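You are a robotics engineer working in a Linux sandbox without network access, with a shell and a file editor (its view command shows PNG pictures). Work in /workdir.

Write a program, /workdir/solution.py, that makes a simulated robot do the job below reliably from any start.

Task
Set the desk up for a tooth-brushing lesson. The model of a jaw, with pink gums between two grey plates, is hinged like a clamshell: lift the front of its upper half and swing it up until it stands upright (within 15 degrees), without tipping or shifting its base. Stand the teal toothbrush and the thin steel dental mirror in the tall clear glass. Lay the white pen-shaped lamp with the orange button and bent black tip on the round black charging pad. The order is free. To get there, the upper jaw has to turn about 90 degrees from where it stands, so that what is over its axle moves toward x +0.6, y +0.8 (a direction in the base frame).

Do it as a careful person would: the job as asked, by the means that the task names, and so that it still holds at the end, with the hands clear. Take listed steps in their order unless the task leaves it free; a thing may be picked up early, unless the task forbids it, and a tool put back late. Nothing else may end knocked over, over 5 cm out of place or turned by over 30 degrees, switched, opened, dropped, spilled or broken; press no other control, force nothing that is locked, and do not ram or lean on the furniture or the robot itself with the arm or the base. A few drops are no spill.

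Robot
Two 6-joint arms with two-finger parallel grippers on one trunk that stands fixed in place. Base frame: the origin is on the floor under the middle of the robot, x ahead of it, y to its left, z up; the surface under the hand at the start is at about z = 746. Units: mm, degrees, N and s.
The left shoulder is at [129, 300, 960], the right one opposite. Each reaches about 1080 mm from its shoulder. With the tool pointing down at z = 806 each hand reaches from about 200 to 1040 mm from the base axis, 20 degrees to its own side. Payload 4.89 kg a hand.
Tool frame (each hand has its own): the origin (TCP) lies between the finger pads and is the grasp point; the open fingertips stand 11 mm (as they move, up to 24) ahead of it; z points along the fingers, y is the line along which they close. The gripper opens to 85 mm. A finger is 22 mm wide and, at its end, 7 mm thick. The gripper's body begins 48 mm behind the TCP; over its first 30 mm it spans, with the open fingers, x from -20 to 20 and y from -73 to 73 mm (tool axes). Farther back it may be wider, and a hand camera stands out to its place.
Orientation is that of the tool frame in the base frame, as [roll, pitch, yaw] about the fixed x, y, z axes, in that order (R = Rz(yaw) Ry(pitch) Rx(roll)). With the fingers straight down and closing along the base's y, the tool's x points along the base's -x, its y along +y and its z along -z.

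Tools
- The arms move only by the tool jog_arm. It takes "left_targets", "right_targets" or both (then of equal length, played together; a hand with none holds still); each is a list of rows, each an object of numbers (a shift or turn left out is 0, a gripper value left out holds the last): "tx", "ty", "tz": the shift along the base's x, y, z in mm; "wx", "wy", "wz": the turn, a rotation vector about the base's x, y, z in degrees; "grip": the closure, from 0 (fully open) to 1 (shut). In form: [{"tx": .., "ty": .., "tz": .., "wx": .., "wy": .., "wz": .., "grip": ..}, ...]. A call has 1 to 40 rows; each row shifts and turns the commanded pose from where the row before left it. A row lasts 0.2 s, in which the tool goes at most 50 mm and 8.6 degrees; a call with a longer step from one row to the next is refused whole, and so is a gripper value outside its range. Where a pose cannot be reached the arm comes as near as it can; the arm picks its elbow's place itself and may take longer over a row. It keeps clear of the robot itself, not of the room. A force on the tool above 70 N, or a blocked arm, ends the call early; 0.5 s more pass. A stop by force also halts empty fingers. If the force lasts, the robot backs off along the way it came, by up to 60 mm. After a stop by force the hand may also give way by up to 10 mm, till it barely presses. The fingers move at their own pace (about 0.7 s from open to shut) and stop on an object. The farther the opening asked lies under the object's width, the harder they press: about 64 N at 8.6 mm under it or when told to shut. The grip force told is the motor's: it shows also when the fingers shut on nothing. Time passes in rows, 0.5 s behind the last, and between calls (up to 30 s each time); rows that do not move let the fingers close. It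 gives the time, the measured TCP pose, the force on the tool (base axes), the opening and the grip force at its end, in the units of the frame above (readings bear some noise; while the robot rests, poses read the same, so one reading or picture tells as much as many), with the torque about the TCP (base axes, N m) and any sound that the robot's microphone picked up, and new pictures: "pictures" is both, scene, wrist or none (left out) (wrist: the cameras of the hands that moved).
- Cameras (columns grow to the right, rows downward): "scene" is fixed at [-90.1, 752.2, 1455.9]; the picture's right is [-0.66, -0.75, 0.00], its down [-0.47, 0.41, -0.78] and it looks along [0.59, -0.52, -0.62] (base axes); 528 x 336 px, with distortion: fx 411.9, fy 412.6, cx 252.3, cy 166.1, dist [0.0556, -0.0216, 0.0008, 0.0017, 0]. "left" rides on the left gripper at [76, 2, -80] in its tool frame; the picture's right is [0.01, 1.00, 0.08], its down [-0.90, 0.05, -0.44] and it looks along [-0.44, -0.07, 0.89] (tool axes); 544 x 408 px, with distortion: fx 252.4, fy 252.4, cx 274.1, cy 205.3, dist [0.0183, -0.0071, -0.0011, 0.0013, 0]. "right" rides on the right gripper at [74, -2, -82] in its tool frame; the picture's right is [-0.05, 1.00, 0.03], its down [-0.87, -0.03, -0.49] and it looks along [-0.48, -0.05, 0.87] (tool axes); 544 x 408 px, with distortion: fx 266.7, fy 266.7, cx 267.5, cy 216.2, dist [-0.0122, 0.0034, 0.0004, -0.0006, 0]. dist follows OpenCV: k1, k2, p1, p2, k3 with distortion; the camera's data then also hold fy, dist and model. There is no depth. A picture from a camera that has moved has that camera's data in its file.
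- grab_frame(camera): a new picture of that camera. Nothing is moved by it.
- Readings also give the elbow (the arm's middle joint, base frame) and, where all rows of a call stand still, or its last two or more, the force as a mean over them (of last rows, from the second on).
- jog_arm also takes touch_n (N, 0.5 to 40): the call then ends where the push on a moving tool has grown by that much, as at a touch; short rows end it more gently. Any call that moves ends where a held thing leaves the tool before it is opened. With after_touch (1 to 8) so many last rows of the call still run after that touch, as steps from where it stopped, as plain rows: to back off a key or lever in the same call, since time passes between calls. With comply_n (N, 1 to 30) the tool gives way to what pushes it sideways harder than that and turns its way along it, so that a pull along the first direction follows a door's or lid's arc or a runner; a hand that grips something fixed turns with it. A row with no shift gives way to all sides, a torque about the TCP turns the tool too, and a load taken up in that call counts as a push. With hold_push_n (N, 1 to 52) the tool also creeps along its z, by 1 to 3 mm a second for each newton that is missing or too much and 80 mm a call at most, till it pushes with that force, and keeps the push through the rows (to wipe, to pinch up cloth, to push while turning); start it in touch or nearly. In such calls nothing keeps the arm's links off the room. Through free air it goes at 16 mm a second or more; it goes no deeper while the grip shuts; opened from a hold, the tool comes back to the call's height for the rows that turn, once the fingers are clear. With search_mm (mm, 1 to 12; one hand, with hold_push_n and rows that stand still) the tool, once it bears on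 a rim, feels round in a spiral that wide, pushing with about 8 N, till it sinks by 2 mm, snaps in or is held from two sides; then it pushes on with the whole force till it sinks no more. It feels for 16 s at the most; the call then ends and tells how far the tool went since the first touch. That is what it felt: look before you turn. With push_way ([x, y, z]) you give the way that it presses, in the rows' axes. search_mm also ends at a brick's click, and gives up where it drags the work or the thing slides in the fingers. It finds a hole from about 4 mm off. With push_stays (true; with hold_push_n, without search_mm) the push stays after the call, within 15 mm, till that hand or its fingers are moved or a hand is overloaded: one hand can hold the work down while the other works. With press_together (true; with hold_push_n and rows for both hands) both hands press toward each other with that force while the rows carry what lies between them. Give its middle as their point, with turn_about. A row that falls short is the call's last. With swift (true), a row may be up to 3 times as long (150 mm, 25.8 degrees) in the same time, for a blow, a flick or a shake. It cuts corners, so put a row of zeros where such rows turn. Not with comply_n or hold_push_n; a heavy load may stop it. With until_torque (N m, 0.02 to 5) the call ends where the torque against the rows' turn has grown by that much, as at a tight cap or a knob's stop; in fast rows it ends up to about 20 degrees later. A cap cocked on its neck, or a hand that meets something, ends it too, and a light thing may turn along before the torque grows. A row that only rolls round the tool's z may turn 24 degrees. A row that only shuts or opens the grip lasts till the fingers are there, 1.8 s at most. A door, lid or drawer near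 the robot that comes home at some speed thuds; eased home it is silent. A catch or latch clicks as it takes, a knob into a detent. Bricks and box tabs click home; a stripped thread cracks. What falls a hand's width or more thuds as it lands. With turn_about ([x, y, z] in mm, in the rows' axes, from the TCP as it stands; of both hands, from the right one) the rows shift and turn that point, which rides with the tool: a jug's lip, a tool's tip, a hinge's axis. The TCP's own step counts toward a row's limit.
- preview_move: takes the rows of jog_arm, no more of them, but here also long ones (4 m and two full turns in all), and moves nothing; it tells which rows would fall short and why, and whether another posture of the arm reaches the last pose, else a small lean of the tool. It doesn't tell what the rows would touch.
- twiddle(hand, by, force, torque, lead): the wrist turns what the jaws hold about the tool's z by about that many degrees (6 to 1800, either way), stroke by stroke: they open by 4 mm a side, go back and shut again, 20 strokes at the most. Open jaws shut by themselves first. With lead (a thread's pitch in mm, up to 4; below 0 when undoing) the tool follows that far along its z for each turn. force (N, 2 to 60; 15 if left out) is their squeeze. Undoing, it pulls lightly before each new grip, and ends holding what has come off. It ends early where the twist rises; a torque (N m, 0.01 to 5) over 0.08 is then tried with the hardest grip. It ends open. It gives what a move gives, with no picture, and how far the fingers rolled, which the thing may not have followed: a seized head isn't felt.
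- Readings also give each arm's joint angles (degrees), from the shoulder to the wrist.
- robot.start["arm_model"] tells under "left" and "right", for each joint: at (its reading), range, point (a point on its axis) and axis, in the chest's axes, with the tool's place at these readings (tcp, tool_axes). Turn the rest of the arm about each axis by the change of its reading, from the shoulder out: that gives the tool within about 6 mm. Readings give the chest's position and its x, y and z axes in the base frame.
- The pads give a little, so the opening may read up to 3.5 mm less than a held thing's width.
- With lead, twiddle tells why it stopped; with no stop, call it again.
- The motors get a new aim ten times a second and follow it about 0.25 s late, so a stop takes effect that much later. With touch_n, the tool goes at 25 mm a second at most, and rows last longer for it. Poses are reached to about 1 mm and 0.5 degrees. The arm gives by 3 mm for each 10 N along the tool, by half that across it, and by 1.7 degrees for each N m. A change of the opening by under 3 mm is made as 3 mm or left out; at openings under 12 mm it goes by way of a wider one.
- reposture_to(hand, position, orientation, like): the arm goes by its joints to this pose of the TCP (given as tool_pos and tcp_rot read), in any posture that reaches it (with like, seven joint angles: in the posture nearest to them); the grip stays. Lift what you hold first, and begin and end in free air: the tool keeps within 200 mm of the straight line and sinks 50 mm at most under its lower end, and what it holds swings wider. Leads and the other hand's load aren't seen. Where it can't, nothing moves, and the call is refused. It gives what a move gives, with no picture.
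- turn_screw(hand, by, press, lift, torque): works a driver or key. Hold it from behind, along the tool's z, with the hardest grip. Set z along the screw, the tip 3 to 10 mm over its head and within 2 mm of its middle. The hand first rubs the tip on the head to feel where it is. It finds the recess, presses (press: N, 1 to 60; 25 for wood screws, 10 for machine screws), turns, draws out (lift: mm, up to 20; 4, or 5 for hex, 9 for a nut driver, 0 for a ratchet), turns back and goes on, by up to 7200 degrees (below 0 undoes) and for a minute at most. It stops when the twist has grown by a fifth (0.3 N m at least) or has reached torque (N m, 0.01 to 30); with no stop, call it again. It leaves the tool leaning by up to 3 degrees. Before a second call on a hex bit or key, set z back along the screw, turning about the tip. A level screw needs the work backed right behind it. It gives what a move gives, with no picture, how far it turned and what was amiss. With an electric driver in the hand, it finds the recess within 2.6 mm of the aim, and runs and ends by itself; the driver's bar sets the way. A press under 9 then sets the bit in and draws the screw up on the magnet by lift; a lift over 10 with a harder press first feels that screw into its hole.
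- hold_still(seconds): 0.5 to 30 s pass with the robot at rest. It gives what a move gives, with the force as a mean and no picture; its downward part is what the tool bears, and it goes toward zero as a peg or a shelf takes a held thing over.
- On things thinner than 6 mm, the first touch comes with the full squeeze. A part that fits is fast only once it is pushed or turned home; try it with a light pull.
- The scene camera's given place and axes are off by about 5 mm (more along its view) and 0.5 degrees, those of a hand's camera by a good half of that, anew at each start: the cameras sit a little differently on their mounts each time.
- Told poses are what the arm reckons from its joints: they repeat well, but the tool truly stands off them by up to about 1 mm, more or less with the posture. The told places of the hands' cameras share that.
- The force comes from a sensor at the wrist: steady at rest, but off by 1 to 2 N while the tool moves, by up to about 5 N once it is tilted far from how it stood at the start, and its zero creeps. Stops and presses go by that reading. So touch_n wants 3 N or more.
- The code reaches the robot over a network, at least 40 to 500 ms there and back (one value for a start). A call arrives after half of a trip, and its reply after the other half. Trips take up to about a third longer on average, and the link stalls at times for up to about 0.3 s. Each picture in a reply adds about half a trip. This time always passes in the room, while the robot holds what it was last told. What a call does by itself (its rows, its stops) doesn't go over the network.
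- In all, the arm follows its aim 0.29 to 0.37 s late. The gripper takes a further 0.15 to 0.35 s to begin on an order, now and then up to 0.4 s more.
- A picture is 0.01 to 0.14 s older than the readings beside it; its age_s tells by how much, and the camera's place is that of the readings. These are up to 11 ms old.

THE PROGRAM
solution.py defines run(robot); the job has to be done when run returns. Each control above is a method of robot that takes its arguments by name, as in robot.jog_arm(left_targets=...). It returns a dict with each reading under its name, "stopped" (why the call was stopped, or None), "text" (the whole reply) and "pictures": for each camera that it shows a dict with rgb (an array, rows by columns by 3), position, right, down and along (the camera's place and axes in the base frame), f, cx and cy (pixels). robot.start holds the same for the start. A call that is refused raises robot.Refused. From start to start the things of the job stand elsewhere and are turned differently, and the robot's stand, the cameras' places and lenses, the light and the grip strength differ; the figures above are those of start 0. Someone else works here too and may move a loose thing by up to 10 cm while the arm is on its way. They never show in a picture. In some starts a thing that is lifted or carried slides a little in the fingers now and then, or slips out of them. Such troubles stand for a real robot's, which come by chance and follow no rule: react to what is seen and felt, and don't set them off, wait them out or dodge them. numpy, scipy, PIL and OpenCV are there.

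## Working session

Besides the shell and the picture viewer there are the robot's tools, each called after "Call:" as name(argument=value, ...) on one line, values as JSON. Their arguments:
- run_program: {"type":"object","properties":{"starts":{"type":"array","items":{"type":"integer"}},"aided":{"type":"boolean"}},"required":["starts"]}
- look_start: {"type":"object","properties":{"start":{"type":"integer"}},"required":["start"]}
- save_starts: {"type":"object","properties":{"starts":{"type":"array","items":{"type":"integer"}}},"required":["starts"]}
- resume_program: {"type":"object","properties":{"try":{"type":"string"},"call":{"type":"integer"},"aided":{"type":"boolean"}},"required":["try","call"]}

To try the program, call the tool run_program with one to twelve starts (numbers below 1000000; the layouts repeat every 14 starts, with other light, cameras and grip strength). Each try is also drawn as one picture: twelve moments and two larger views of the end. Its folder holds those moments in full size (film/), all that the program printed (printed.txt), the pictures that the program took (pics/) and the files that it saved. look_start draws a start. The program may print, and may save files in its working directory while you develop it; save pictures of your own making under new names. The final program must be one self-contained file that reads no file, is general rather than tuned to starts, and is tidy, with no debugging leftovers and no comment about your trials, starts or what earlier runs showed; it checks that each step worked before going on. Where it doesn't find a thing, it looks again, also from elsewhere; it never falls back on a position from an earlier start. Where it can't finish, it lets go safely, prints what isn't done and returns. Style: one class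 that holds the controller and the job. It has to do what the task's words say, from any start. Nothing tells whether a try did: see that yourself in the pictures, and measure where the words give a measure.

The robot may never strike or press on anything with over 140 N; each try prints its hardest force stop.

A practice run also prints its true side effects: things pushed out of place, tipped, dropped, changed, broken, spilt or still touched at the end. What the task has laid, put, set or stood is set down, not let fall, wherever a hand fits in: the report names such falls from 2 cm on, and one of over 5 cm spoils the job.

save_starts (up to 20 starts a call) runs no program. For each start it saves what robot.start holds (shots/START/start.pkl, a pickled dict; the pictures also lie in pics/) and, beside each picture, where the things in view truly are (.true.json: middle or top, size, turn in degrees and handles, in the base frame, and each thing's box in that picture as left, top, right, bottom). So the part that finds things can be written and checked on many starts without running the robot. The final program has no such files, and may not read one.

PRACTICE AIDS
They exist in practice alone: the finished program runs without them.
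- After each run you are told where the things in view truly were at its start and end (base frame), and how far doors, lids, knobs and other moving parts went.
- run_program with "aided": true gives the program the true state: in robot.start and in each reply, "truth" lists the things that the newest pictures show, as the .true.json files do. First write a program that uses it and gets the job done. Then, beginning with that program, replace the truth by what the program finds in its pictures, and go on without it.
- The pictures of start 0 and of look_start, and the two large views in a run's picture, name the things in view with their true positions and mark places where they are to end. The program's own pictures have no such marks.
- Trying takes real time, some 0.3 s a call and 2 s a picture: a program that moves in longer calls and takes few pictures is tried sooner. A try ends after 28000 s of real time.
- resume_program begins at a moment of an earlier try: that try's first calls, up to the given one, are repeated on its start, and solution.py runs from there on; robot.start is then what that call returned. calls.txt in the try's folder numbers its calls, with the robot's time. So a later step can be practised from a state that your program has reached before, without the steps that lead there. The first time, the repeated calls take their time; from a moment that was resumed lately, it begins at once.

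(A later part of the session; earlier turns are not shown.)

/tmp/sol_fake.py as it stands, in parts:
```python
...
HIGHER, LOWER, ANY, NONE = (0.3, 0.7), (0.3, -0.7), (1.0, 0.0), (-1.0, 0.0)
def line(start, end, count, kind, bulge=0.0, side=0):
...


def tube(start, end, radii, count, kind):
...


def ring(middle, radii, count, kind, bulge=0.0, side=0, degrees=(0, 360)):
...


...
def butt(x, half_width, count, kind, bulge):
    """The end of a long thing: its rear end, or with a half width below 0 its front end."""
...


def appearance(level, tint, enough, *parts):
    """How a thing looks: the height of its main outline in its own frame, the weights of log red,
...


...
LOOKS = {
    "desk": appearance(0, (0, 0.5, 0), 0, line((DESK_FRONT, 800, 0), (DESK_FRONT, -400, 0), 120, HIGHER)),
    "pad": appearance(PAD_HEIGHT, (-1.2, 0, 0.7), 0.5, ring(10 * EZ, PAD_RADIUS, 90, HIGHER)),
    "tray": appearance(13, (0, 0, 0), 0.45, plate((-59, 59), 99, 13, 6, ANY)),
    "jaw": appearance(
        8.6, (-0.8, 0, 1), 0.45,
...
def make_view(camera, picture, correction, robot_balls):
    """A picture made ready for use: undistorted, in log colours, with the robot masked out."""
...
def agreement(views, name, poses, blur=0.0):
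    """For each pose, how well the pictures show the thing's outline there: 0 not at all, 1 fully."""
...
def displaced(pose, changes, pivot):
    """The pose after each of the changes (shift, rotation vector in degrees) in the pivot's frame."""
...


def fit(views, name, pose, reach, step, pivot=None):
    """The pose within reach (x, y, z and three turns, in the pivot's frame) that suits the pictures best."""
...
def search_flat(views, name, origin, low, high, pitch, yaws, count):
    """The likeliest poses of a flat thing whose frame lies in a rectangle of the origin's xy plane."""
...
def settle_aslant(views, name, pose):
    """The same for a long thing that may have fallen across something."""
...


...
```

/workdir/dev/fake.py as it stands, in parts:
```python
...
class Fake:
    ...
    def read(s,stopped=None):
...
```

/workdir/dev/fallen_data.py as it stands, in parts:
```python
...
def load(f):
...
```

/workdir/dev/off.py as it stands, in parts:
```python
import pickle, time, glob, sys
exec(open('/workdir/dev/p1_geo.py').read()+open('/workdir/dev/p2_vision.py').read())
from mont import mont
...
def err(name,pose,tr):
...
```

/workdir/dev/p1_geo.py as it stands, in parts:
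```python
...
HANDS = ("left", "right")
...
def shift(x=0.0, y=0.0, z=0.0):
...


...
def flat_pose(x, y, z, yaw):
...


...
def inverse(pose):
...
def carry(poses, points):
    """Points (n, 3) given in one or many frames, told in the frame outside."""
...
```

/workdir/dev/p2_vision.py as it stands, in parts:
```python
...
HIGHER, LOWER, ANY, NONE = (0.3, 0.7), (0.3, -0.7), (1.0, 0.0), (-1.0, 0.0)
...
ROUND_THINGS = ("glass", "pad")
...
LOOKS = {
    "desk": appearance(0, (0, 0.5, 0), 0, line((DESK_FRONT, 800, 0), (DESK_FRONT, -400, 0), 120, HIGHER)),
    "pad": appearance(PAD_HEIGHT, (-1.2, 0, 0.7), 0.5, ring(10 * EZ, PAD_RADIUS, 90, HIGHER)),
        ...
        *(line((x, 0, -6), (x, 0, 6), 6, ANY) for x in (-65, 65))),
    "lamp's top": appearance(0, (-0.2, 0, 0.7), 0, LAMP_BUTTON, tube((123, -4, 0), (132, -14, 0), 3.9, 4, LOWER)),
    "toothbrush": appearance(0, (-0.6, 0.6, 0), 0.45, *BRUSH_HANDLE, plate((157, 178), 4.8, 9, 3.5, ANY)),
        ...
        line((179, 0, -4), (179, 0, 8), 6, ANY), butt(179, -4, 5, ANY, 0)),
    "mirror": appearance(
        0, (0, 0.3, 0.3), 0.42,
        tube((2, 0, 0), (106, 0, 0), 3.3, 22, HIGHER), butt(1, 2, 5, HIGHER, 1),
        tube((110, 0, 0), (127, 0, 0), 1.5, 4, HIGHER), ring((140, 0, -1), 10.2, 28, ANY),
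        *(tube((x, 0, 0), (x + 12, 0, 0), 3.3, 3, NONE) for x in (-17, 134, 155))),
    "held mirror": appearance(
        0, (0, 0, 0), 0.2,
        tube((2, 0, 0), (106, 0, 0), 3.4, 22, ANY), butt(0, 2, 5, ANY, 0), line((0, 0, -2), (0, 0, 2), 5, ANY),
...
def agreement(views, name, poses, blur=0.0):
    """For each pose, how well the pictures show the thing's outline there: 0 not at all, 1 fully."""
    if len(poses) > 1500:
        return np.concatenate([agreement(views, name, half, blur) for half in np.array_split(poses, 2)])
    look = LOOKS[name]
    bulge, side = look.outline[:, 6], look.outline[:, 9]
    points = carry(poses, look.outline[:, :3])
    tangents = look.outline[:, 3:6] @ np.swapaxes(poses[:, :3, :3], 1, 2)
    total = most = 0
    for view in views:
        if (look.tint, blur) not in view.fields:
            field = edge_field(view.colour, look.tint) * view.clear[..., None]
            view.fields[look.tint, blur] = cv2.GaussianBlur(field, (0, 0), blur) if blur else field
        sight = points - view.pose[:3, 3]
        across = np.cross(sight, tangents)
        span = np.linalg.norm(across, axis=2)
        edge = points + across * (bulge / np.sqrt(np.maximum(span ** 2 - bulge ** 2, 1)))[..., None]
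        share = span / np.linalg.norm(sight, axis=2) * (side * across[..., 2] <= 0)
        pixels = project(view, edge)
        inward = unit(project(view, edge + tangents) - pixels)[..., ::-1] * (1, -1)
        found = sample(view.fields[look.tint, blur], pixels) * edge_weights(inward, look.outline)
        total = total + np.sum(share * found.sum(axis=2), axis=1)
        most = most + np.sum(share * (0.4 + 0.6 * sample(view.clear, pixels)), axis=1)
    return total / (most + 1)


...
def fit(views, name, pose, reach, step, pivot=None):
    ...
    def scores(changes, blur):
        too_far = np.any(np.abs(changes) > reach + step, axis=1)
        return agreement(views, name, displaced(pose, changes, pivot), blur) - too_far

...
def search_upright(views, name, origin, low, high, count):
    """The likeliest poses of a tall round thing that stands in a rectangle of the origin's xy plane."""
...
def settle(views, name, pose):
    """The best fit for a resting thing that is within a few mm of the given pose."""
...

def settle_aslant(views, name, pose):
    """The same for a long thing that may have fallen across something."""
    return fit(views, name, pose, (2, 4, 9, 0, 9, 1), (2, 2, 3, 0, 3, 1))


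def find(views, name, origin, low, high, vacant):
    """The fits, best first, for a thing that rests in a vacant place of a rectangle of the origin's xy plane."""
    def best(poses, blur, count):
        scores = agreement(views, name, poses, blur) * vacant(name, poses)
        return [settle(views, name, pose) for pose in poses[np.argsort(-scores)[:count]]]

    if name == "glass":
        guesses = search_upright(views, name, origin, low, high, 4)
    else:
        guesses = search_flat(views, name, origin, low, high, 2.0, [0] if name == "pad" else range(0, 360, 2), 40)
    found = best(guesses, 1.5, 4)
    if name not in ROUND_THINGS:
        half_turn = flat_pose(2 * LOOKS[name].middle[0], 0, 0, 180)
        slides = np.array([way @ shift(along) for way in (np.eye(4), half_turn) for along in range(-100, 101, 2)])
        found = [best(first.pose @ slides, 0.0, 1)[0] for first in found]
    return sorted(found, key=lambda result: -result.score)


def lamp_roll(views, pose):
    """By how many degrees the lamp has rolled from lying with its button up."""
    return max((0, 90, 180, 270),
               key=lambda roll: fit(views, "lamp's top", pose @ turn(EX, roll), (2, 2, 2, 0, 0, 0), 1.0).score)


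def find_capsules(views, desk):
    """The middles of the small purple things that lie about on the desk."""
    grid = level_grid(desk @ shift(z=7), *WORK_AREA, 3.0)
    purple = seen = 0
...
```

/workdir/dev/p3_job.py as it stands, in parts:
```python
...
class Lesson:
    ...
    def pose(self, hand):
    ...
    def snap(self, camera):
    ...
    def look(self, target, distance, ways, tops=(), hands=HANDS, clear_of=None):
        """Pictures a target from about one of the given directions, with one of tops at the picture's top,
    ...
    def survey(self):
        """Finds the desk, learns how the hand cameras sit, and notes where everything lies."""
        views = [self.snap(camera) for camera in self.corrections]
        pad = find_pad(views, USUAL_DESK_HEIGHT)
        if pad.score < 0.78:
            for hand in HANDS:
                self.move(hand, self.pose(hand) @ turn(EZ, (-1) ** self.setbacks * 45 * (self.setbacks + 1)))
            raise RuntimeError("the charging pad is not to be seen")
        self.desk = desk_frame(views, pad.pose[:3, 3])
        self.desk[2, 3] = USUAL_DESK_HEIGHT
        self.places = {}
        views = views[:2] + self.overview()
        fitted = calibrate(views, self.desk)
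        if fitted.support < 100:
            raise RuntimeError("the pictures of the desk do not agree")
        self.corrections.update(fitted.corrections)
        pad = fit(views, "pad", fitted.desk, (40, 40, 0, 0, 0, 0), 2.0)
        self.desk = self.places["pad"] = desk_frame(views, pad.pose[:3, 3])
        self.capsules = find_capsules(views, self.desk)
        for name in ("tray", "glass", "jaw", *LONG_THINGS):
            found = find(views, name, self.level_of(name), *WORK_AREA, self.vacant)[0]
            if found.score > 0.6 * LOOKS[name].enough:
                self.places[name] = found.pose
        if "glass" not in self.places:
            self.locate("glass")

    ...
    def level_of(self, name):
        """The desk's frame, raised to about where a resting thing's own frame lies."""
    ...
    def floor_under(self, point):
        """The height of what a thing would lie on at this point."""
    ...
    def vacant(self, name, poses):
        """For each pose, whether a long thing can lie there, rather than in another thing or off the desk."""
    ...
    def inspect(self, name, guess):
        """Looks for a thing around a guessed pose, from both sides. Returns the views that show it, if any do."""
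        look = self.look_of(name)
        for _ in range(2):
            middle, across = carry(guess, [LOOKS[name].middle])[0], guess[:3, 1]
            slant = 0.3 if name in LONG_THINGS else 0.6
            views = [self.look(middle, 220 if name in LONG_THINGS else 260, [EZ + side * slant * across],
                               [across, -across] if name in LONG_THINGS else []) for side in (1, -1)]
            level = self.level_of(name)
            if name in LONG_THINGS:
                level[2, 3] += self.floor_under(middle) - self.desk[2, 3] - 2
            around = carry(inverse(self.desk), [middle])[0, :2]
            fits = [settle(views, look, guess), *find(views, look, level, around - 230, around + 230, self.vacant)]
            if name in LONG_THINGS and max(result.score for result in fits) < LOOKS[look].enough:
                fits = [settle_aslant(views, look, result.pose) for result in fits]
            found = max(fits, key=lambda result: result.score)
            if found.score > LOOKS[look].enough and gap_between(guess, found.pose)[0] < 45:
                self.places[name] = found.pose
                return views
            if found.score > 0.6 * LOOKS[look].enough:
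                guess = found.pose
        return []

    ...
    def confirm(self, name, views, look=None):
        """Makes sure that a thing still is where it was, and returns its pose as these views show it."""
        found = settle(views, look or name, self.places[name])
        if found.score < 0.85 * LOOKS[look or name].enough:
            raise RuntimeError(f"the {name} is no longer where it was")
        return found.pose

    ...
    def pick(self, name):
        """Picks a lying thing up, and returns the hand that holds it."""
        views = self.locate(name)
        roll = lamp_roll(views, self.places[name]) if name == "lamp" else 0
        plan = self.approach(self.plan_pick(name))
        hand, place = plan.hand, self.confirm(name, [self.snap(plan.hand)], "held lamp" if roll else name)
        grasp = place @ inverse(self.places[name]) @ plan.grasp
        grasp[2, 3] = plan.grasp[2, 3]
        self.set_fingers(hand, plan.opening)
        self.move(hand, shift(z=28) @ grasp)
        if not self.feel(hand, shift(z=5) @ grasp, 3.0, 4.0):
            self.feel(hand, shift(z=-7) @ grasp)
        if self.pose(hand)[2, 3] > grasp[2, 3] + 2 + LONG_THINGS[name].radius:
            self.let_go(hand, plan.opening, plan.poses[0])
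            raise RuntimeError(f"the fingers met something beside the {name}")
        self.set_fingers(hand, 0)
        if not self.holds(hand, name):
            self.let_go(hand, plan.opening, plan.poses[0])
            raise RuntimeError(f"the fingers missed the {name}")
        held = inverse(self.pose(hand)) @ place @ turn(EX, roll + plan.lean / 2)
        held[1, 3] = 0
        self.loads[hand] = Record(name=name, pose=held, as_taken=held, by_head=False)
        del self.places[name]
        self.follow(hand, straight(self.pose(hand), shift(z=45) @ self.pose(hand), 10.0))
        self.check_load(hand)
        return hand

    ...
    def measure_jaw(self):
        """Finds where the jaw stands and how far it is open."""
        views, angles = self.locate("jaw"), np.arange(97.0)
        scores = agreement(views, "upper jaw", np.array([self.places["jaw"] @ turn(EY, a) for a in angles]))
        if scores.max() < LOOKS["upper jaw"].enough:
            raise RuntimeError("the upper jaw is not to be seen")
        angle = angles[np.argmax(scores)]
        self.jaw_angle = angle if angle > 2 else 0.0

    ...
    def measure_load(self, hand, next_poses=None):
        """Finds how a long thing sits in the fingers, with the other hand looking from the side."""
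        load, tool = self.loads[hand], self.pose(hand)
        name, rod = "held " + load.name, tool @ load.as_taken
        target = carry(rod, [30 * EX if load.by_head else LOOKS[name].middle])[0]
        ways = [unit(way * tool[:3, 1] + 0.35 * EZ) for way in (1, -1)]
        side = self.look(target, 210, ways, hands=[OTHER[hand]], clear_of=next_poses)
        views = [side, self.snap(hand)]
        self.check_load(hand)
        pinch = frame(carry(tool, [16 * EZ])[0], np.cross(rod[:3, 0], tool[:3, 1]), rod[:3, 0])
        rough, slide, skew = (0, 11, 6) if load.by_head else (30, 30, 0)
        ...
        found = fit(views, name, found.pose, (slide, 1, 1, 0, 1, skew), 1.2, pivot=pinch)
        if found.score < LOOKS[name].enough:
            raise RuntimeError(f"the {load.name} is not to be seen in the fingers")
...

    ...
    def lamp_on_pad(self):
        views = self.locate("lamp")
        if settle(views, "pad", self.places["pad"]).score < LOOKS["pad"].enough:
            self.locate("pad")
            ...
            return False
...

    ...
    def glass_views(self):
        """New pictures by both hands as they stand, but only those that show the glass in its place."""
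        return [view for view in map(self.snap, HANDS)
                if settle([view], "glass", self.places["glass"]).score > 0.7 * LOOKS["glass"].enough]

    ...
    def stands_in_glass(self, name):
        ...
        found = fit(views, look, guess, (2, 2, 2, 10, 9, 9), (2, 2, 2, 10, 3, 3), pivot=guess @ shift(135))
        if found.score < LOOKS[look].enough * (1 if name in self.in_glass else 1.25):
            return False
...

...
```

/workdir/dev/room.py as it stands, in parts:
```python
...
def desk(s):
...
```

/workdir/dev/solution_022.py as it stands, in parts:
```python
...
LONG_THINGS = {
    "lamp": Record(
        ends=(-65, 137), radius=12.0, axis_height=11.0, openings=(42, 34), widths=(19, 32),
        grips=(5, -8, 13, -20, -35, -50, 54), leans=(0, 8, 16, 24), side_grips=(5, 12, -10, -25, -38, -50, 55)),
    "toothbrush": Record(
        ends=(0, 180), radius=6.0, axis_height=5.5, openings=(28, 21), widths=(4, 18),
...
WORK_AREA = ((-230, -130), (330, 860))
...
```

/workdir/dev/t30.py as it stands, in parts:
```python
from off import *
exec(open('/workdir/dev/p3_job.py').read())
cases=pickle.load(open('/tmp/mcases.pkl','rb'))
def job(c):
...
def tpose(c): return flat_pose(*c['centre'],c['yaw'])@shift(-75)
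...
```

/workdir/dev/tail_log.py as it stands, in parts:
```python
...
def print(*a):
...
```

View /tmp/fallen1.png

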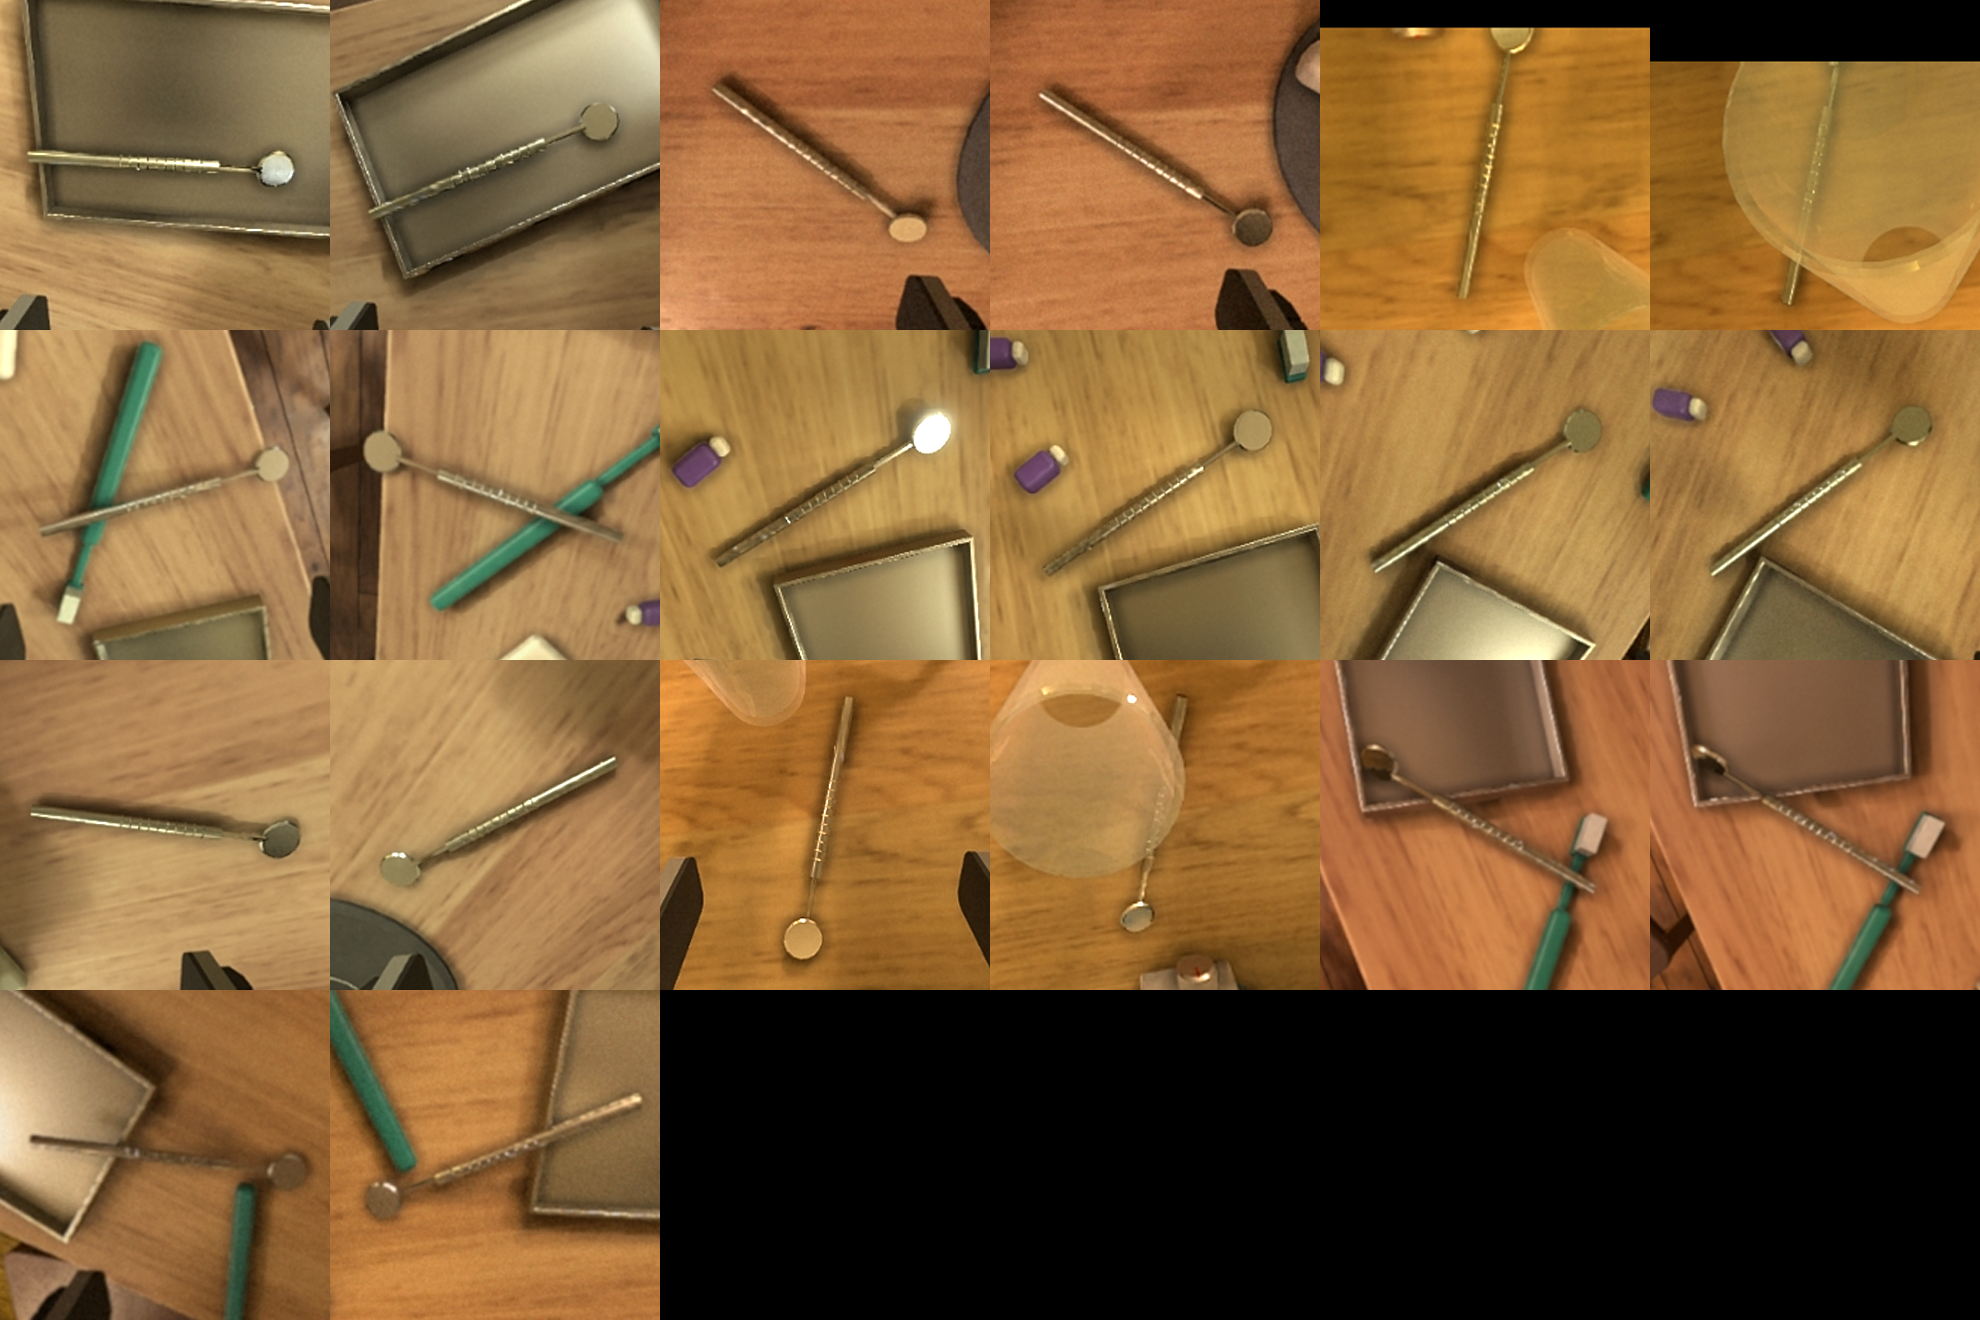

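```bash
cd /workdir/dev && cat > t31.py <<'E'
from t30 import *
from multiprocessing import Pool
S=(0.0,1.0)
G={'handle':lambda k:tube((2,0,0),(106,0,0),3.3,22,k),'butt':lambda k:butt(1,2,5,k,1),'neck':lambda k:tube((110,0,0),(127,0,0),1.5,4,k),'ring':lambda k:ring((140,0,-1),10.2,28,k)}
P={'behind':tube((-17,0,0),(-5,0,0),3.3,3,ANY),'inhead':tube((134,0,0),(146,0,0),3.3,3,ANY),'ahead':tube((155,0,0),(167,0,0),3.3,3,ANY),'flank9':tube((2,0,0),(124,0,0),9,12,ANY),'flank13':tube((2,0,0),(124,0,0),13,12,ANY),'core':tube((2,0,0),(106,0,0),1.5,22,ANY),
   'knurl':np.vstack([line((x,-1.5,0),(x,1.5,0),2,ANY) for x in range(54,96,3)])}
TINTS=[(0,0.3,0.3),(-0.6,0.3,0.6),(-1.2,0.6,0.9),(-1.6,0,1.6),(-2,2,0),(-2,1.3,0.7),(-2,1.6,0.7)]
names=[]
for g,f in G.items(): LOOKS[g]=appearance(0,TINTS[0],0,f(ANY)); names.append(g)
for g,o in P.items(): LOOKS[g]=appearance(0,TINTS[0],0,o); names.append(g)
for i,t in enumerate(TINTS):
    for g,f in G.items(): LOOKS[f'{g}{i}']=appearance(0,t,0,f(S)); names.append(f'{g}{i}')
LOOKS['c']=appearance(0,TINTS[5],0,LOOKS['mirror'].outline); LOOKS['h']=appearance(0,(0,0,0),0,*[f(ANY) for f in G.values()])
def work(c):
    vs=[make_view(*a) for a in c['views']]; T=tpose(c); s=job(c); rng=np.random.default_rng(0)
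    pos=[fit(vs,k,T,(4,4,6,0,12,2),(2,2,3,0,3,1)).pose for k in('mirror','c','h')]
    cloud=lambda p,n:displaced(p,np.vstack([np.zeros(6),rng.normal(0,(0.5,0.3,0.7,0,0.5,0.2),(n,6))]),p@shift(75))
    around=carry(inverse(s.desk),[c['centre']])[0,:2]; neg=[]
    sl=np.array([way@shift(a) for way in(np.eye(4),flat_pose(150,0,0,180)) for a in range(-100,101,2)])
    for k,z in(('mirror',0),('c',4),('h',0),('h',10)):
        g=search_flat(vs,k,s.desk@shift(z=3.5+z),around-230,around+230,2.0,range(0,360,2),40)
        sc=agreement(vs,k,g,1.5)*s.vacant('mirror',g)
        for p in g[np.argsort(-sc)[:5]]:
            p=settle_aslant(vs,k,p).pose@sl; p=p[np.argmax(agreement(vs,k,p)*s.vacant('mirror',p))]; neg.append(cloud(settle_aslant(vs,k,p).pose,12))
    neg=np.concatenate(neg+[pos[2]@sl]); neg=neg[s.vacant('mirror',neg)]
    d=np.linalg.norm(carry(neg,[(0,0,0),(140,0,0)])-carry(pos[2],[(0,0,0),(140,0,0)]),axis=2).min(1); neg=neg[d>12]
    pos=np.concatenate([cloud(p,12) for p in pos])
    F=lambda ps:np.column_stack([agreement(vs,n,ps) for n in names])
    return c['run'],c['i'],c['fallen'],F(pos),F(neg)
if __name__=='__main__':
    cs=[c for c in cases if c['kind']=='pair']
    pickle.dump((names,Pool(2).map(work,cs)),open('/tmp/mfeat.pkl','wb'))
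E
time OMP_NUM_THREADS=1 python t31.py
cat > t32.py <<'E'
import pickle,numpy as np
from scipy import optimize
from scipy.special import logsumexp
np.set_printoptions(suppress=True,precision=2,linewidth=200)
names,D=pickle.load(open('/tmp/mfeat.pkl','rb')); fal=np.array([d[2] for d in D])
def ev(w):
    p=np.array([(d[3]@w).max() for d in D]); n=np.array([(d[4]@w).max() for d in D]); return p,n
def rep(tag,w):
    p,n=ev(w); print(tag,'fallen',np.percentile(p[fal],(0,10,50)),'tray',np.percentile(p[~fal],(0,10,50)),'neg',np.percentile(n,(50,90,100)),'margin',np.sort(p-n)[:4])
def W(d):
    w=np.zeros(len(names))
    for k,v in d.items(): w[names.index(k)]=v
    return w/np.abs(w).sum()
rep('now',W(dict(handle=44*.3,handle0=44*.7,butt=1.5,butt0=3.5,neck=2.4,neck0=5.6,ring=28,behind=-6,inhead=-6,ahead=-6)))
if __name__=='__main__':
  for t in range(7):
    idx=list(range(11))+[names.index(f'{g}{t}') for g in('handle','butt','neck','ring')]
    def loss(x):
        w,b=x[:-1],x[-1]
        p=np.array([logsumexp(4*d[3][:,idx]@w)/4 for d in D]); n=np.array([logsumexp(4*d[4][:,idx]@w)/4 for d in D])
        return np.logaddexp(0,b-p).sum()+np.logaddexp(0,n-b).sum()+0.03*w@w
    x=optimize.minimize(loss,np.r_[np.ones(4)*3,np.zeros(len(idx)-3)],method='L-BFGS-B').x; w=np.zeros(len(names)); w[idx]=x[:-1]; w/=np.abs(w).sum()
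    rep(t,w); print('   ',{names[i]:round(100*w[i]) for i in idx})
E
OMP_NUM_THREADS=1 python t32.py
```

```text
now fallen [0.27 0.32 0.41] tray [0.49 0.53 0.58] neg [0.35 0.39 0.41] margin [-0.06  0.01  0.02  0.03]
0 fallen [0.23 0.26 0.31] tray [0.29 0.33 0.36] neg [0.18 0.21 0.27] margin [0.   0.05 0.07 0.08]
    {'handle': 8, 'butt': 3, 'neck': 7, 'ring': 27, 'behind': 1, 'inhead': 1, 'ahead': 1, 'flank9': -15, 'flank13': -14, 'core': 10, 'knurl': 0, 'handle0': 11, 'butt0': 2, 'neck0': 1, 'ring0': 0}
1 fallen [0.24 0.28 0.33] tray [0.32 0.35 0.38] neg [0.2  0.23 0.3 ] margin [0.   0.05 0.07 0.08]
    {'handle': 6, 'butt': 3, 'neck': 6, 'ring': 27, 'behind': 0, 'inhead': 0, 'ahead': -1, 'flank9': -15, 'flank13': -11, 'core': 8, 'knurl': 0, 'handle1': 18, 'butt1': 1, 'neck1': 2, 'ring1': 0}
2 fallen [0.26 0.3  0.35] tray [0.33 0.36 0.39] neg [0.21 0.23 0.32] margin [0.   0.05 0.08 0.09]
    {'handle': 7, 'butt': 3, 'neck': 6, 'ring': 27, 'behind': 0, 'inhead': 0, 'ahead': -2, 'flank9': -14, 'flank13': -11, 'core': 6, 'knurl': 0, 'handle2': 19, 'butt2': 1, 'neck2': 2, 'ring2': 1}
3 fallen [0.28 0.31 0.35] tray [0.33 0.37 0.39] neg [0.22 0.25 0.32] margin [0.   0.05 0.06 0.08]
    {'handle': 11, 'butt': 3, 'neck': 7, 'ring': 28, 'behind': -1, 'inhead': 0, 'ahead': -1, 'flank9': -11, 'flank13': -9, 'core': 3, 'knurl': 3, 'handle3': 19, 'butt3': 1, 'neck3': 1, 'ring3': 1}
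4 fallen [0.3  0.34 0.38] tray [0.29 0.36 0.41] neg [0.23 0.28 0.33] margin [0.   0.05 0.06 0.08]
    {'handle': 14, 'butt': 4, 'neck': 7, 'ring': 30, 'behind': -1, 'inhead': -1, 'ahead': -1, 'flank9': -9, 'flank13': -7, 'core': 4, 'knurl': 0, 'handle4': 17, 'butt4': 1, 'neck4': 1, 'ring4': 3}
5 fallen [0.29 0.33 0.37] tray [0.32 0.37 0.4 ] neg [0.23 0.26 0.33] margin [0.   0.06 0.06 0.09]
    {'handle': 11, 'butt': 3, 'neck': 7, 'ring': 28, 'behind': -1, 'inhead': -1, 'ahead': -1, 'flank9': -10, 'flank13': -8, 'core': 3, 'knurl': 1, 'handle5': 20, 'butt5': 1, 'neck5': 1, 'ring5': 3}
6 fallen [0.27 0.31 0.36] tray [0.33 0.36 0.39] neg [0.21 0.24 0.32] margin [0.   0.06 0.08 0.09]
    {'handle': 7, 'butt': 3, 'neck': 6, 'ring': 26, 'behind': -1, 'inhead': 1, 'ahead': -2, 'flank9': -13, 'flank13': -10, 'core': 5, 'knurl': 0, 'handle6': 20, 'butt6': 2, 'neck6': 2, 'ring6': 2}
real	8m54.605s
user	16m22.678s
sys	0m9.395s
```

```bash
cd /workdir/dev && cat > t33.py <<'E'
from t32 import *
for t in (1,2,6):
  for fl,ring,ends in((16,44,0),(16,44,4),(10,40,4),(20,48,4)):
    w=W({'handle':44*.3,f'handle{t}':44*.7,'butt':5,'neck':12,'ring':ring,'flank9':-fl,'flank13':-fl,'ahead':-ends,'behind':-ends}); rep((t,fl,ring,ends),w)
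w=W({'handle':44*.3,f'handle2':44*.7,'butt':5,'neck':12,'ring':44,'flank9':-16,'flank13':-16,'ahead':-4,'behind':-4})
p,n=ev(w)
for i in np.argsort(-n)[:8]: print('neg',D[i][:3],p[i].round(2),n[i].round(2))
for i in np.argsort(p)[:12]: print('pos',D[i][:3],p[i].round(2),n[i].round(2))
E
python t33.py
```

```text
now fallen [0.27 0.32 0.41] tray [0.49 0.53 0.58] neg [0.35 0.39 0.41] margin [-0.06  0.01  0.02  0.03]
(1, 16, 44, 0) fallen [0.28 0.31 0.38] tray [0.35 0.41 0.44] neg [0.23 0.26 0.34] margin [0.   0.06 0.09 0.09]
(1, 16, 44, 4) fallen [0.26 0.29 0.36] tray [0.33 0.39 0.43] neg [0.22 0.25 0.31] margin [0.01 0.05 0.07 0.08]
(1, 10, 40, 4) fallen [0.29 0.32 0.39] tray [0.38 0.45 0.48] neg [0.26 0.29 0.35] margin [0.01 0.03 0.06 0.08]
(1, 20, 48, 4) fallen [0.24 0.28 0.34] tray [0.3  0.37 0.4 ] neg [0.2  0.23 0.29] margin [0.   0.06 0.07 0.08]
(2, 16, 44, 0) fallen [0.29 0.32 0.39] tray [0.35 0.41 0.44] neg [0.23 0.26 0.35] margin [0.   0.06 0.09 0.09]
(2, 16, 44, 4) fallen [0.27 0.31 0.37] tray [0.33 0.4  0.43] neg [0.22 0.25 0.32] margin [0.   0.05 0.08 0.08]
(2, 10, 40, 4) fallen [0.3  0.34 0.41] tray [0.39 0.45 0.49] neg [0.26 0.3  0.36] margin [0.01 0.03 0.07 0.08]
(2, 20, 48, 4) fallen [0.25 0.29 0.35] tray [0.3  0.37 0.4 ] neg [0.2  0.23 0.31] margin [0.   0.06 0.07 0.08]
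(6, 16, 44, 0) fallen [0.3  0.33 0.4 ] tray [0.35 0.41 0.44] neg [0.24 0.27 0.35] margin [0.   0.07 0.09 0.09]
(6, 16, 44, 4) fallen [0.28 0.31 0.38] tray [0.33 0.4  0.43] neg [0.22 0.26 0.33] margin [0.   0.06 0.07 0.08]
(6, 10, 40, 4) fallen [0.31 0.34 0.41] tray [0.38 0.45 0.49] neg [0.26 0.3  0.36] margin [0.01 0.04 0.07 0.08]
(6, 20, 48, 4) fallen [0.27 0.29 0.35] tray [0.3  0.37 0.4 ] neg [0.21 0.23 0.31] margin [0.   0.06 0.07 0.07]
neg ('022_start69', 214, True) 0.33 0.32
neg ('013_start47', 24, False) 0.45 0.32
neg ('009_start19', 50, False) 0.48 0.3
neg ('021_start56', 22, False) 0.46 0.29
neg ('006_start9', 31, False) 0.45 0.27
neg ('010_start34', 24, False) 0.44 0.26
neg ('021_start56', 19, False) 0.43 0.26
neg ('013_start47', 29, True) 0.49 0.26
pos ('022_start74', 127, True) 0.27 0.22
pos ('022_start74', 233, True) 0.29 0.2
pos ('022_start69', 176, True) 0.3 0.21
pos ('022_start69', 137, True) 0.31 0.23
pos ('022_start74', 177, True) 0.31 0.19
pos ('022_start69', 236, True) 0.31 0.23
pos ('022_start69', 130, True) 0.32 0.19
pos ('022_start69', 168, True) 0.33 0.19
pos ('022_start69', 214, True) 0.33 0.32
pos ('012_start45', 52, False) 0.33 0.24
pos ('013_start51', 36, True) 0.34 0.21
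pos ('022_start69', 242, True) 0.34 0.2
```

```bash
cd /workdir/dev && cp p2_vision.py p2_022.py && cp p3_job.py p3_022.py && python - <<'E'
import re
p=open('p2_vision.py').read()
old=p[p.index('    "mirror": appearance('):p.index('    "held mirror"')]
new='''    "mirror": appearance(
        0, (-1.6, 1.1, 0.8), 0.28,
        tube((2, 0, 0), (106, 0, 0), 3.3, 22, HIGHER), butt(1, 2, 5, ANY, 1),
        tube((110, 0, 0), (127, 0, 0), 1.5, 6, ANY), ring((140, 0, -1), 10.2, 44, ANY),
        *(tube((2, 0, 0), (124, 0, 0), aside, 8, NONE) for aside in (9, 13)),
        *(tube((x, 0, 0), (x + 12, 0, 0), 3.3, 2, NONE) for x in (-17, 155))),
'''
p=p.replace(old,new)
old=p[p.index('def find(views'):p.index('def lamp_roll')]
new='''def find(views, name, origin, low, high, vacant):
    """The fits, best first, for a thing that rests in a vacant place of a rectangle of the origin's xy plane.
    A long thing that is not plainly seen to lie flat is also looked for higher up and aslant."""
    def likeliest(poses, blur, count):
        return poses[np.argsort(-agreement(views, name, poses, blur) * vacant(name, poses))[:count]]

    def refine(guesses, fitter):
        fits = [fitter(views, name, pose) for pose in likeliest(guesses, 1.5, 4)]
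        if name in ROUND_THINGS:
            return fits
        half_turn = flat_pose(2 * LOOKS[name].middle[0], 0, 0, 180)
        slides = np.array([way @ shift(along) for way in (np.eye(4), half_turn) for along in range(-100, 101, 2)])
        return [fitter(views, name, likeliest(first.pose @ slides, 0.0, 1)[0]) for first in fits]

    yaws = [0] if name in ROUND_THINGS else range(0, 360, 2)
    if name == "glass":
        guesses = search_upright(views, name, origin, low, high, 4)
    else:
        guesses = search_flat(views, name, origin, low, high, 2.0, yaws, 40)
    found = refine(guesses, settle)
    if name in LONG_THINGS and max(result.score for result in found) < 1.3 * LOOKS[name].enough:
        raised = search_flat(views, name, origin @ shift(z=9), low, high, 2.0, yaws, 40)
        found += refine(guesses, settle_aslant) + refine(raised, settle_aslant)
    return sorted(found, key=lambda result: -result.score)


'''
p=p.replace(old,new); open('p2_vision.py','w').write(p)
j=open('p3_job.py').read()
old='''            if name in LONG_THINGS and max(result.score for result in fits) < LOOKS[look].enough:
                fits = [settle_aslant(views, look, result.pose) for result in fits]
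'''
assert old in j; open('p3_job.py','w').write(j.replace(old,''))
E
cat > t34.py <<'E'
from t30 import *
from multiprocessing import Pool
import solution_022 as OLD
def work(c):
    vs=[make_view(*a) for a in c['views']]; T=tpose(c); s=job(c); out=[]
    for M in (OLD,Record(**globals())):
        t=time.process_time()
        if c['kind']=='single':
            P=c['places'].get('mirror',T); f=M.settle(vs,'mirror',P); other=max(M.settle(vs,'mirror',P@shift(0,y)).score for y in(-30,-20,20,30)); fits=[f]
        else:
            level=s.level_of('mirror'); around=carry(inverse(s.desk),[c['centre']])[0,:2]
            if c['kind']=='pair': level[2,3]+=s.floor_under(c['centre'])-s.desk[2,3]-2; area=(around-230,around+230)
            else: area=WORK_AREA
            fits=M.find(vs,'mirror',level,*area,s.vacant)
            if M is OLD and c['kind']=='pair' and fits[0].score<0.42: fits=sorted([M.settle_aslant(vs,'mirror',r.pose) for r in fits],key=lambda r:-r.score)
            f=fits[0]; other=max([r.score for r in fits if np.linalg.norm(err('mirror',r.pose,T)[:2])>25],default=0)
        out.append((f.score,other,err('mirror',f.pose,T),time.process_time()-t))
    return c['kind'],c['fallen'],c['run'],c['i'],out
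if __name__=='__main__':
    cs=[c for k,c in enumerate(cases) if c['fallen'] or c['kind']!='over' or k%2]
    R=Pool(2).map(work,cs,4); pickle.dump(R,open('/tmp/mres.pkl','wb'))
    for kind in('pair','single','over'):
        for fal in(False,True):
            rs=[r for r in R if r[0]==kind and r[1]==fal]
            for m,tag in enumerate(('old','new')):
                sc=np.array([r[4][m][0] for r in rs]); ot=np.array([r[4][m][1] for r in rs]); E=np.abs([r[4][m][2] for r in rs]); ok=(E[:,:2].max(1)<8)&(E[:,3]<6)
                print(kind,'fallen' if fal else 'tray',tag,f'{ok.sum()}/{len(rs)}','score',100*np.percentile(sc[ok],(0,10,50)),'other',100*np.percentile(ot,(50,90,100)),'err90',np.percentile(E[ok],90,axis=0),'cpu %.1f'%np.mean([r[4][m][3] for r in rs]))
            for r in rs:
                a=r[4][1]
                if np.abs(a[2][:2]).max()>8 or abs(a[2][3])>6 or a[0]<{'pair':.3,'single':.25,'over':.18}[kind]: print('      ',r[2],r[3],'%.2f %.2f'%a[:2],a[2])
E
time OMP_NUM_THREADS=1 timeout 570 python t34.py
```

```text
real	9m30.012s
user	0m0.443s
sys	0m0.471s
```

```bash
cd /workdir/dev && pkill -f t34.py; free -m; ps aux --sort=-%cpu | head -5 | cut -c1-150; OMP_NUM_THREADS=1 timeout 300 python - <<'E'
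from t34 import *
seen=set()
for c in cases:
    k=(c['kind'],c['fallen'],c['run'].startswith('022'))
    if k in seen: continue
    seen.add(k); t=time.time(); print(work(c),round(time.time()-t,1),flush=True)
E
```

```text
               total        used        free      shared  buff/cache   available
Mem:            3984         339        3668          13         202        3645
Swap:              0           0           0
USER       PID %CPU %MEM    VSZ   RSS TTY      STAT START   TIME COMMAND
root      1579  0.4  0.0      0     0 ?        I    08:20   1:45 [kdamond.0]
root         1  0.3  0.3  66060 13832 ?        S<Ll 07:40   1:42 /process_api --firecracker-init --addr 0.0.0.0:2024 --max-ws-buffer-size 32768 --bloc
root      6919  0.0  0.0      0     0 ?        I    14:03   0:00 [kworker/0:2-mm_percpu_wq]
('over', False, '006_start0', 3, [(np.float64(0.4393566308419729), np.float64(0.23583887797917302), array([-1.8,  2.2,  2.5, -0.5]), 3.2014598860000003), (np.float64(0.29512777232802934), np.float64(0.20970942074733648), array([-1.4,  1.7,  1.7, -1. ]), 23.553727492)]) 26.5
('pair', False, '006_start0', 31, [(np.float64(0.5810459059484541), np.float64(0.32743405926916147), array([-1.5,  1.3, -0.7,  0.3]), 1.1731873769999979), (np.float64(0.4296283534988813), np.float64(0.26274428802396704), array([-2.3,  1.1, -0.4,  0. ]), 1.5680545119999998)]) 2.7
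('single', False, '006_start0', 33, [(np.float64(0.6223388751188824), np.float64(0.15358781349968648), array([-1.6,  0.6,  0.5, -0.1]), 0.3350667230000006), (np.float64(0.527713504420874), np.float64(0.12816992205757022), array([-2.3,  0.3,  4.5, -0.5]), 0.41299757499999856)]) 0.8
('pair', True, '012_start42', 30, [(np.float64(0.43621179284218115), np.float64(0.3142398219074584), array([-3.4,  0.9,  1.8,  0.2]), 1.1680664250000028), (np.float64(0.3658933449522161), np.float64(0.26807056287538794), array([-3.1,  0.1, -0.9,  1. ]), 1.563480424000005)]) 2.7
('single', True, '012_start42', 32, [(np.float64(0.5285799746344155), np.float64(0.14660222397517902), array([-0.5,  0.5,  7.5, -0.4]), 0.31001938600000045), (np.float64(0.5038610714210381), np.float64(0.14691655796324915), array([-0.3,  0.9,  8. , -0.1]), 0.4179119030000038)]) 0.7
('over', True, '017_start46', 29, [(np.float64(0.2555669319260703), np.float64(0.2295219593446562), array([ 0.4, -4.1, -5.8,  6.1]), 3.3878064040000027), (np.float64(0.34458722505762773), np.float64(0.22075729258295076), array([0.3, 0.6, 0.9, 0.9]), 22.694024585)]) 25.8
('pair', True, '022_start74', 120, [(np.float64(0.27276015103232426), np.float64(0.27276015103232426), array([-232.3,  -61.8,   -1.8,   12.8]), 2.1147703270000022), (np.float64(0.389451830610875), np.float64(0.2759665010339576), array([3. , 1.3, 1.2, 0.3]), 1.4574372029999907)]) 3.6
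('over', True, '022_start74', 139, [(np.float64(0.3756871337036718), np.float64(0.26045213560078934), array([ 1.6,  0.9,  0.3, -2.1]), 3.132584071000011), (np.float64(0.32742678378467654), np.float64(0.22657490847464304), array([ 2.1,  0.9,  0.1, -0.8]), 22.615009650000005)]) 25.5
```

```bash
cd /workdir/dev && python - <<'E'
p=open('p2_vision.py').read()
p=p.replace("return [fitter(views, name, likeliest(first.pose","return [settle(views, name, likeliest(first.pose")
old=p[p.index('def settle_aslant'):p.index('def find(views')]
new='''def settle_aslant(views, name, pose):
    """The best fit for the axis of a long thing that may have fallen across something."""
    return fit(views, name, pose, (0, 4, 6, 0, 12, 2), (0, 2, 3, 0, 3, 1))


'''
open('p2_vision.py','w').write(p.replace(old,new))
E
(OMP_NUM_THREADS=1 python t34.py > /tmp/t34.txt 2>&1; echo done >> /tmp/t34.txt) ; cat /tmp/t34.txt
```

```text
pair tray old 49/49 score [51.3 53.9 59. ] other [26.2 32.8 38.5] err90 [2.4 1.6 1.6 0.9] cpu 1.2
pair tray new 49/49 score [38.7 41.1 44.1] other [24.  26.6 29.6] err90 [2.6 1.6 1.6 0.8] cpu 1.5
pair fallen old 23/32 score [29.9 33.9 44.6] other [28.6 36.3 37.1] err90 [3.2 1.5 2.7 1.9] cpu 1.9
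pair fallen new 30/32 score [29.4 31.4 37.9] other [25.7 28.7 38.1] err90 [3.7 2.  2.8 1.7] cpu 3.0
       022_start74 127 0.29 0.21 [ 3.1  4.1 -3.7  1.7]
       022_start69 130 0.24 0.24 [ 157.4   77.6    7.  -128.5]
       022_start69 176 0.27 0.27 [ 156.    77.    -1.1 -127.6]
single tray old 43/45 score [46.5 54.7 59.9] other [13.7 21.4 41.5] err90 [1.8 1.3 3.2 0.7] cpu 0.3
single tray new 43/45 score [37.1 41.5 49.5] other [ 9.5 13.2 27.8] err90 [2.8 1.4 5.9 1. ] cpu 0.4
       009_start27 26 0.05 0.19 [ 7.9 24.1 -4.2 -2. ]
       017_start55 23 0.08 0.28 [ 6.6 28.1 -0.4 -3.8]
single fallen old 9/9 score [33.4 37.8 55.6] other [13.7 16.6 17.8] err90 [1.9 1.  7.5 0.6] cpu 0.3
single fallen new 9/9 score [38.9 41.6 50.4] other [ 7.3 11.3 14.7] err90 [1.6 0.9 7.6 0.8] cpu 0.4
over tray old 27/27 score [34.6 37.4 41.9] other [23.5 26.2 28.5] err90 [2.4 3.  3.4 0.9] cpu 3.4
over tray new 21/27 score [25.8 26.3 29.8] other [20.8 25.3 26.2] err90 [2.5 2.8 4.1 1. ] cpu 12.1
       006_start10 3 0.22 0.22 [-215.7 -201.6    1.9  114.4]
       010_start30 3 0.23 0.23 [-371.2 -193.3    4.7 -179.9]
       010_start37 3 0.21 0.21 [-488.  -252.2   -2.2   29.4]
       011_start51 3 0.19 0.19 [-162.3 -303.9    9.9  121.2]
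       011_start53 3 0.26 0.26 [-501.3  -85.6    5.8    2.5]
       013_start51 3 0.19 0.19 [-162.1 -304.2    9.2  121. ]
over fallen old 4/8 score [29.3 30.1 33.2] other [24.5 26.6 27.5] err90 [5.7 0.9 2.8 2.6] cpu 3.3
over fallen new 8/8 score [27.  27.8 31.6] other [22.6 24.1 24.9] err90 [4.  2.  4.6 2.1] cpu 11.7
done
```

```bash
cd /workdir/dev && python - <<'E'
p=open('p2_vision.py').read(); o=open('p2_022.py').read()
def sub(t,a,b,n=1):
    assert t.count(a)==n,(a,t.count(a)); return t.replace(a,b)
oldlook=o[o.index('    "mirror": appearance('):o.index('    "held mirror"')]
p=sub(p,'    "mirror": appearance(\n        0, (-1.6, 1.1, 0.8), 0.28,',oldlook+'    "loose mirror": appearance(\n        0, (-1.6, 1.1, 0.8), 0.3,')
p=sub(p,'"desk": appearance(0, (0, 0.5, 0), 0,','"desk": appearance(0, (0, 0.5, 0), 0.5,')
p=sub(p,'''    "lamp's top": appearance(0, (-0.2, 0, 0.7), 0, LAMP''','''    "lamp's top": appearance(0, (-0.2, 0, 0.7), 0.5, LAMP''')
p=sub(p,"0 not at all, 1 fully.","0 not at all, 1 well enough.")
p=sub(p,"    return total / (most + 1)\n","    return total / (most + 1) / look.enough\n")
p=sub(p,"blur) - too_far","blur) - 10 * too_far")
old=p[p.index('def find(views'):p.index('def lamp_roll')]
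new='''def loose_look(name):
    """How a long thing looks from near by, whatever it lies on."""
    return "loose mirror" if name == "mirror" else name


def find(views, name, origin, low, high, vacant):
    """The fits, best first, for a thing that rests in a vacant place of a rectangle of the origin's xy plane.
    A long thing that is not plainly seen to lie flat is also looked for higher up and aslant."""
    def likeliest(look, poses, blur):
        return poses[np.argsort(-agreement(views, look, poses, blur) * vacant(name, poses))]

    def search(look, level, fitter):
        if name == "glass":
            guesses = search_upright(views, look, level, low, high, 4)
        else:
            guesses = search_flat(views, look, level, low, high, 2.0, [0] if name == "pad" else range(0, 360, 2), 40)
        fits = [fitter(views, look, pose) for pose in likeliest(look, guesses, 1.5)[:4]]
        if name in ROUND_THINGS:
            return fits
        half_turn = flat_pose(2 * LOOKS[look].middle[0], 0, 0, 180)
        slides = np.array([way @ shift(along) for way in (np.eye(4), half_turn) for along in range(-100, 101, 2)])
        return [settle(views, look, likeliest(look, first.pose @ slides, 0.0)[0]) for first in fits]

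    found = search(name, origin, settle)
    if name in LONG_THINGS and max(result.score for result in found) < 1:
        for rise in (0, 9):
            found += search(loose_look(name), origin @ shift(z=rise), settle_aslant)
    return sorted(found, key=lambda result: -result.score)


'''
p=p.replace(old,new); open('p2_vision.py','w').write(p)
j=open('p3_job.py').read()
j=sub(j,"pad.score < 0.78","pad.score < 1.56")
j=sub(j,"found.score > 0.6 * LOOKS[name].enough","found.score > 0.6")
j=sub(j,"found.score > LOOKS[look].enough and","found.score > 1 and")
j=sub(j,"found.score > 0.6 * LOOKS[look].enough","found.score > 0.6")
j=sub(j,"found.score < 0.85 * LOOKS[look or name].enough","found.score < 0.85")
j=sub(j,'scores.max() < LOOKS["upper jaw"].enough',"scores.max() < 1")
j=sub(j,"found.score < LOOKS[name].enough:","found.score < 1:")
j=sub(j,'.score < LOOKS["pad"].enough',".score < 1")
j=sub(j,'''        return [view for view in map(self.snap, HANDS)
                if settle([view], "glass", self.places["glass"]).score > 0.7 * LOOKS["glass"].enough]''','''        return [view for view in map(self.snap, HANDS) if settle([view], "glass", self.places["glass"]).score > 0.7]''')
j=sub(j,"found.score < LOOKS[look].enough * (1 if","found.score < (1 if")
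j=sub(j,'''        hand, place = plan.hand, self.confirm(name, [self.snap(plan.hand)], "held lamp" if roll else name)''','''        hand, place = plan.hand, self.confirm(name, [self.snap(plan.hand)], "held lamp" if roll else loose_look(name))''')
open('p3_job.py','w').write(j)
E
grep -n "enough\|\.score" p2_vision.py p3_job.py
```

```text
p2_vision.py:40:def appearance(level, tint, enough, *parts):
p2_vision.py:45:    return Record(level=level, tint=tint, enough=enough, outline=outline, middle=middle)
p2_vision.py:171:    """For each pose, how well the pictures show the thing's outline there: 0 not at all, 1 well enough."""
p2_vision.py:193:    return total / (most + 1) / look.enough
p2_vision.py:315:    if name in LONG_THINGS and max(result.score for result in found) < 1:
p2_vision.py:318:    return sorted(found, key=lambda result: -result.score)
p2_vision.py:324:               key=lambda roll: fit(views, "lamp's top", pose @ turn(EX, roll), (2, 2, 2, 0, 0, 0), 1.0).score)
p2_vision.py:419:               key=lambda found: found.score)
p3_job.py:250:        if pad.score < 1.56:
p3_job.py:267:            if found.score > 0.6:
p3_job.py:309:            found = max(fits, key=lambda result: result.score)
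p3_job.py:310:            if found.score > 1 and gap_between(guess, found.pose)[0] < 45:
p3_job.py:313:            if found.score > 0.6:
p3_job.py:332:        if found.score < 0.85:
p3_job.py:487:        if found.score < 1:
p3_job.py:576:        if settle(views, "pad", self.places["pad"]).score < 1:
p3_job.py:648:        return [view for view in map(self.snap, HANDS) if settle([view], "glass", self.places["glass"]).score > 0.7]
p3_job.py:689:        if found.score < (1 if name in self.in_glass else 1.25):
```

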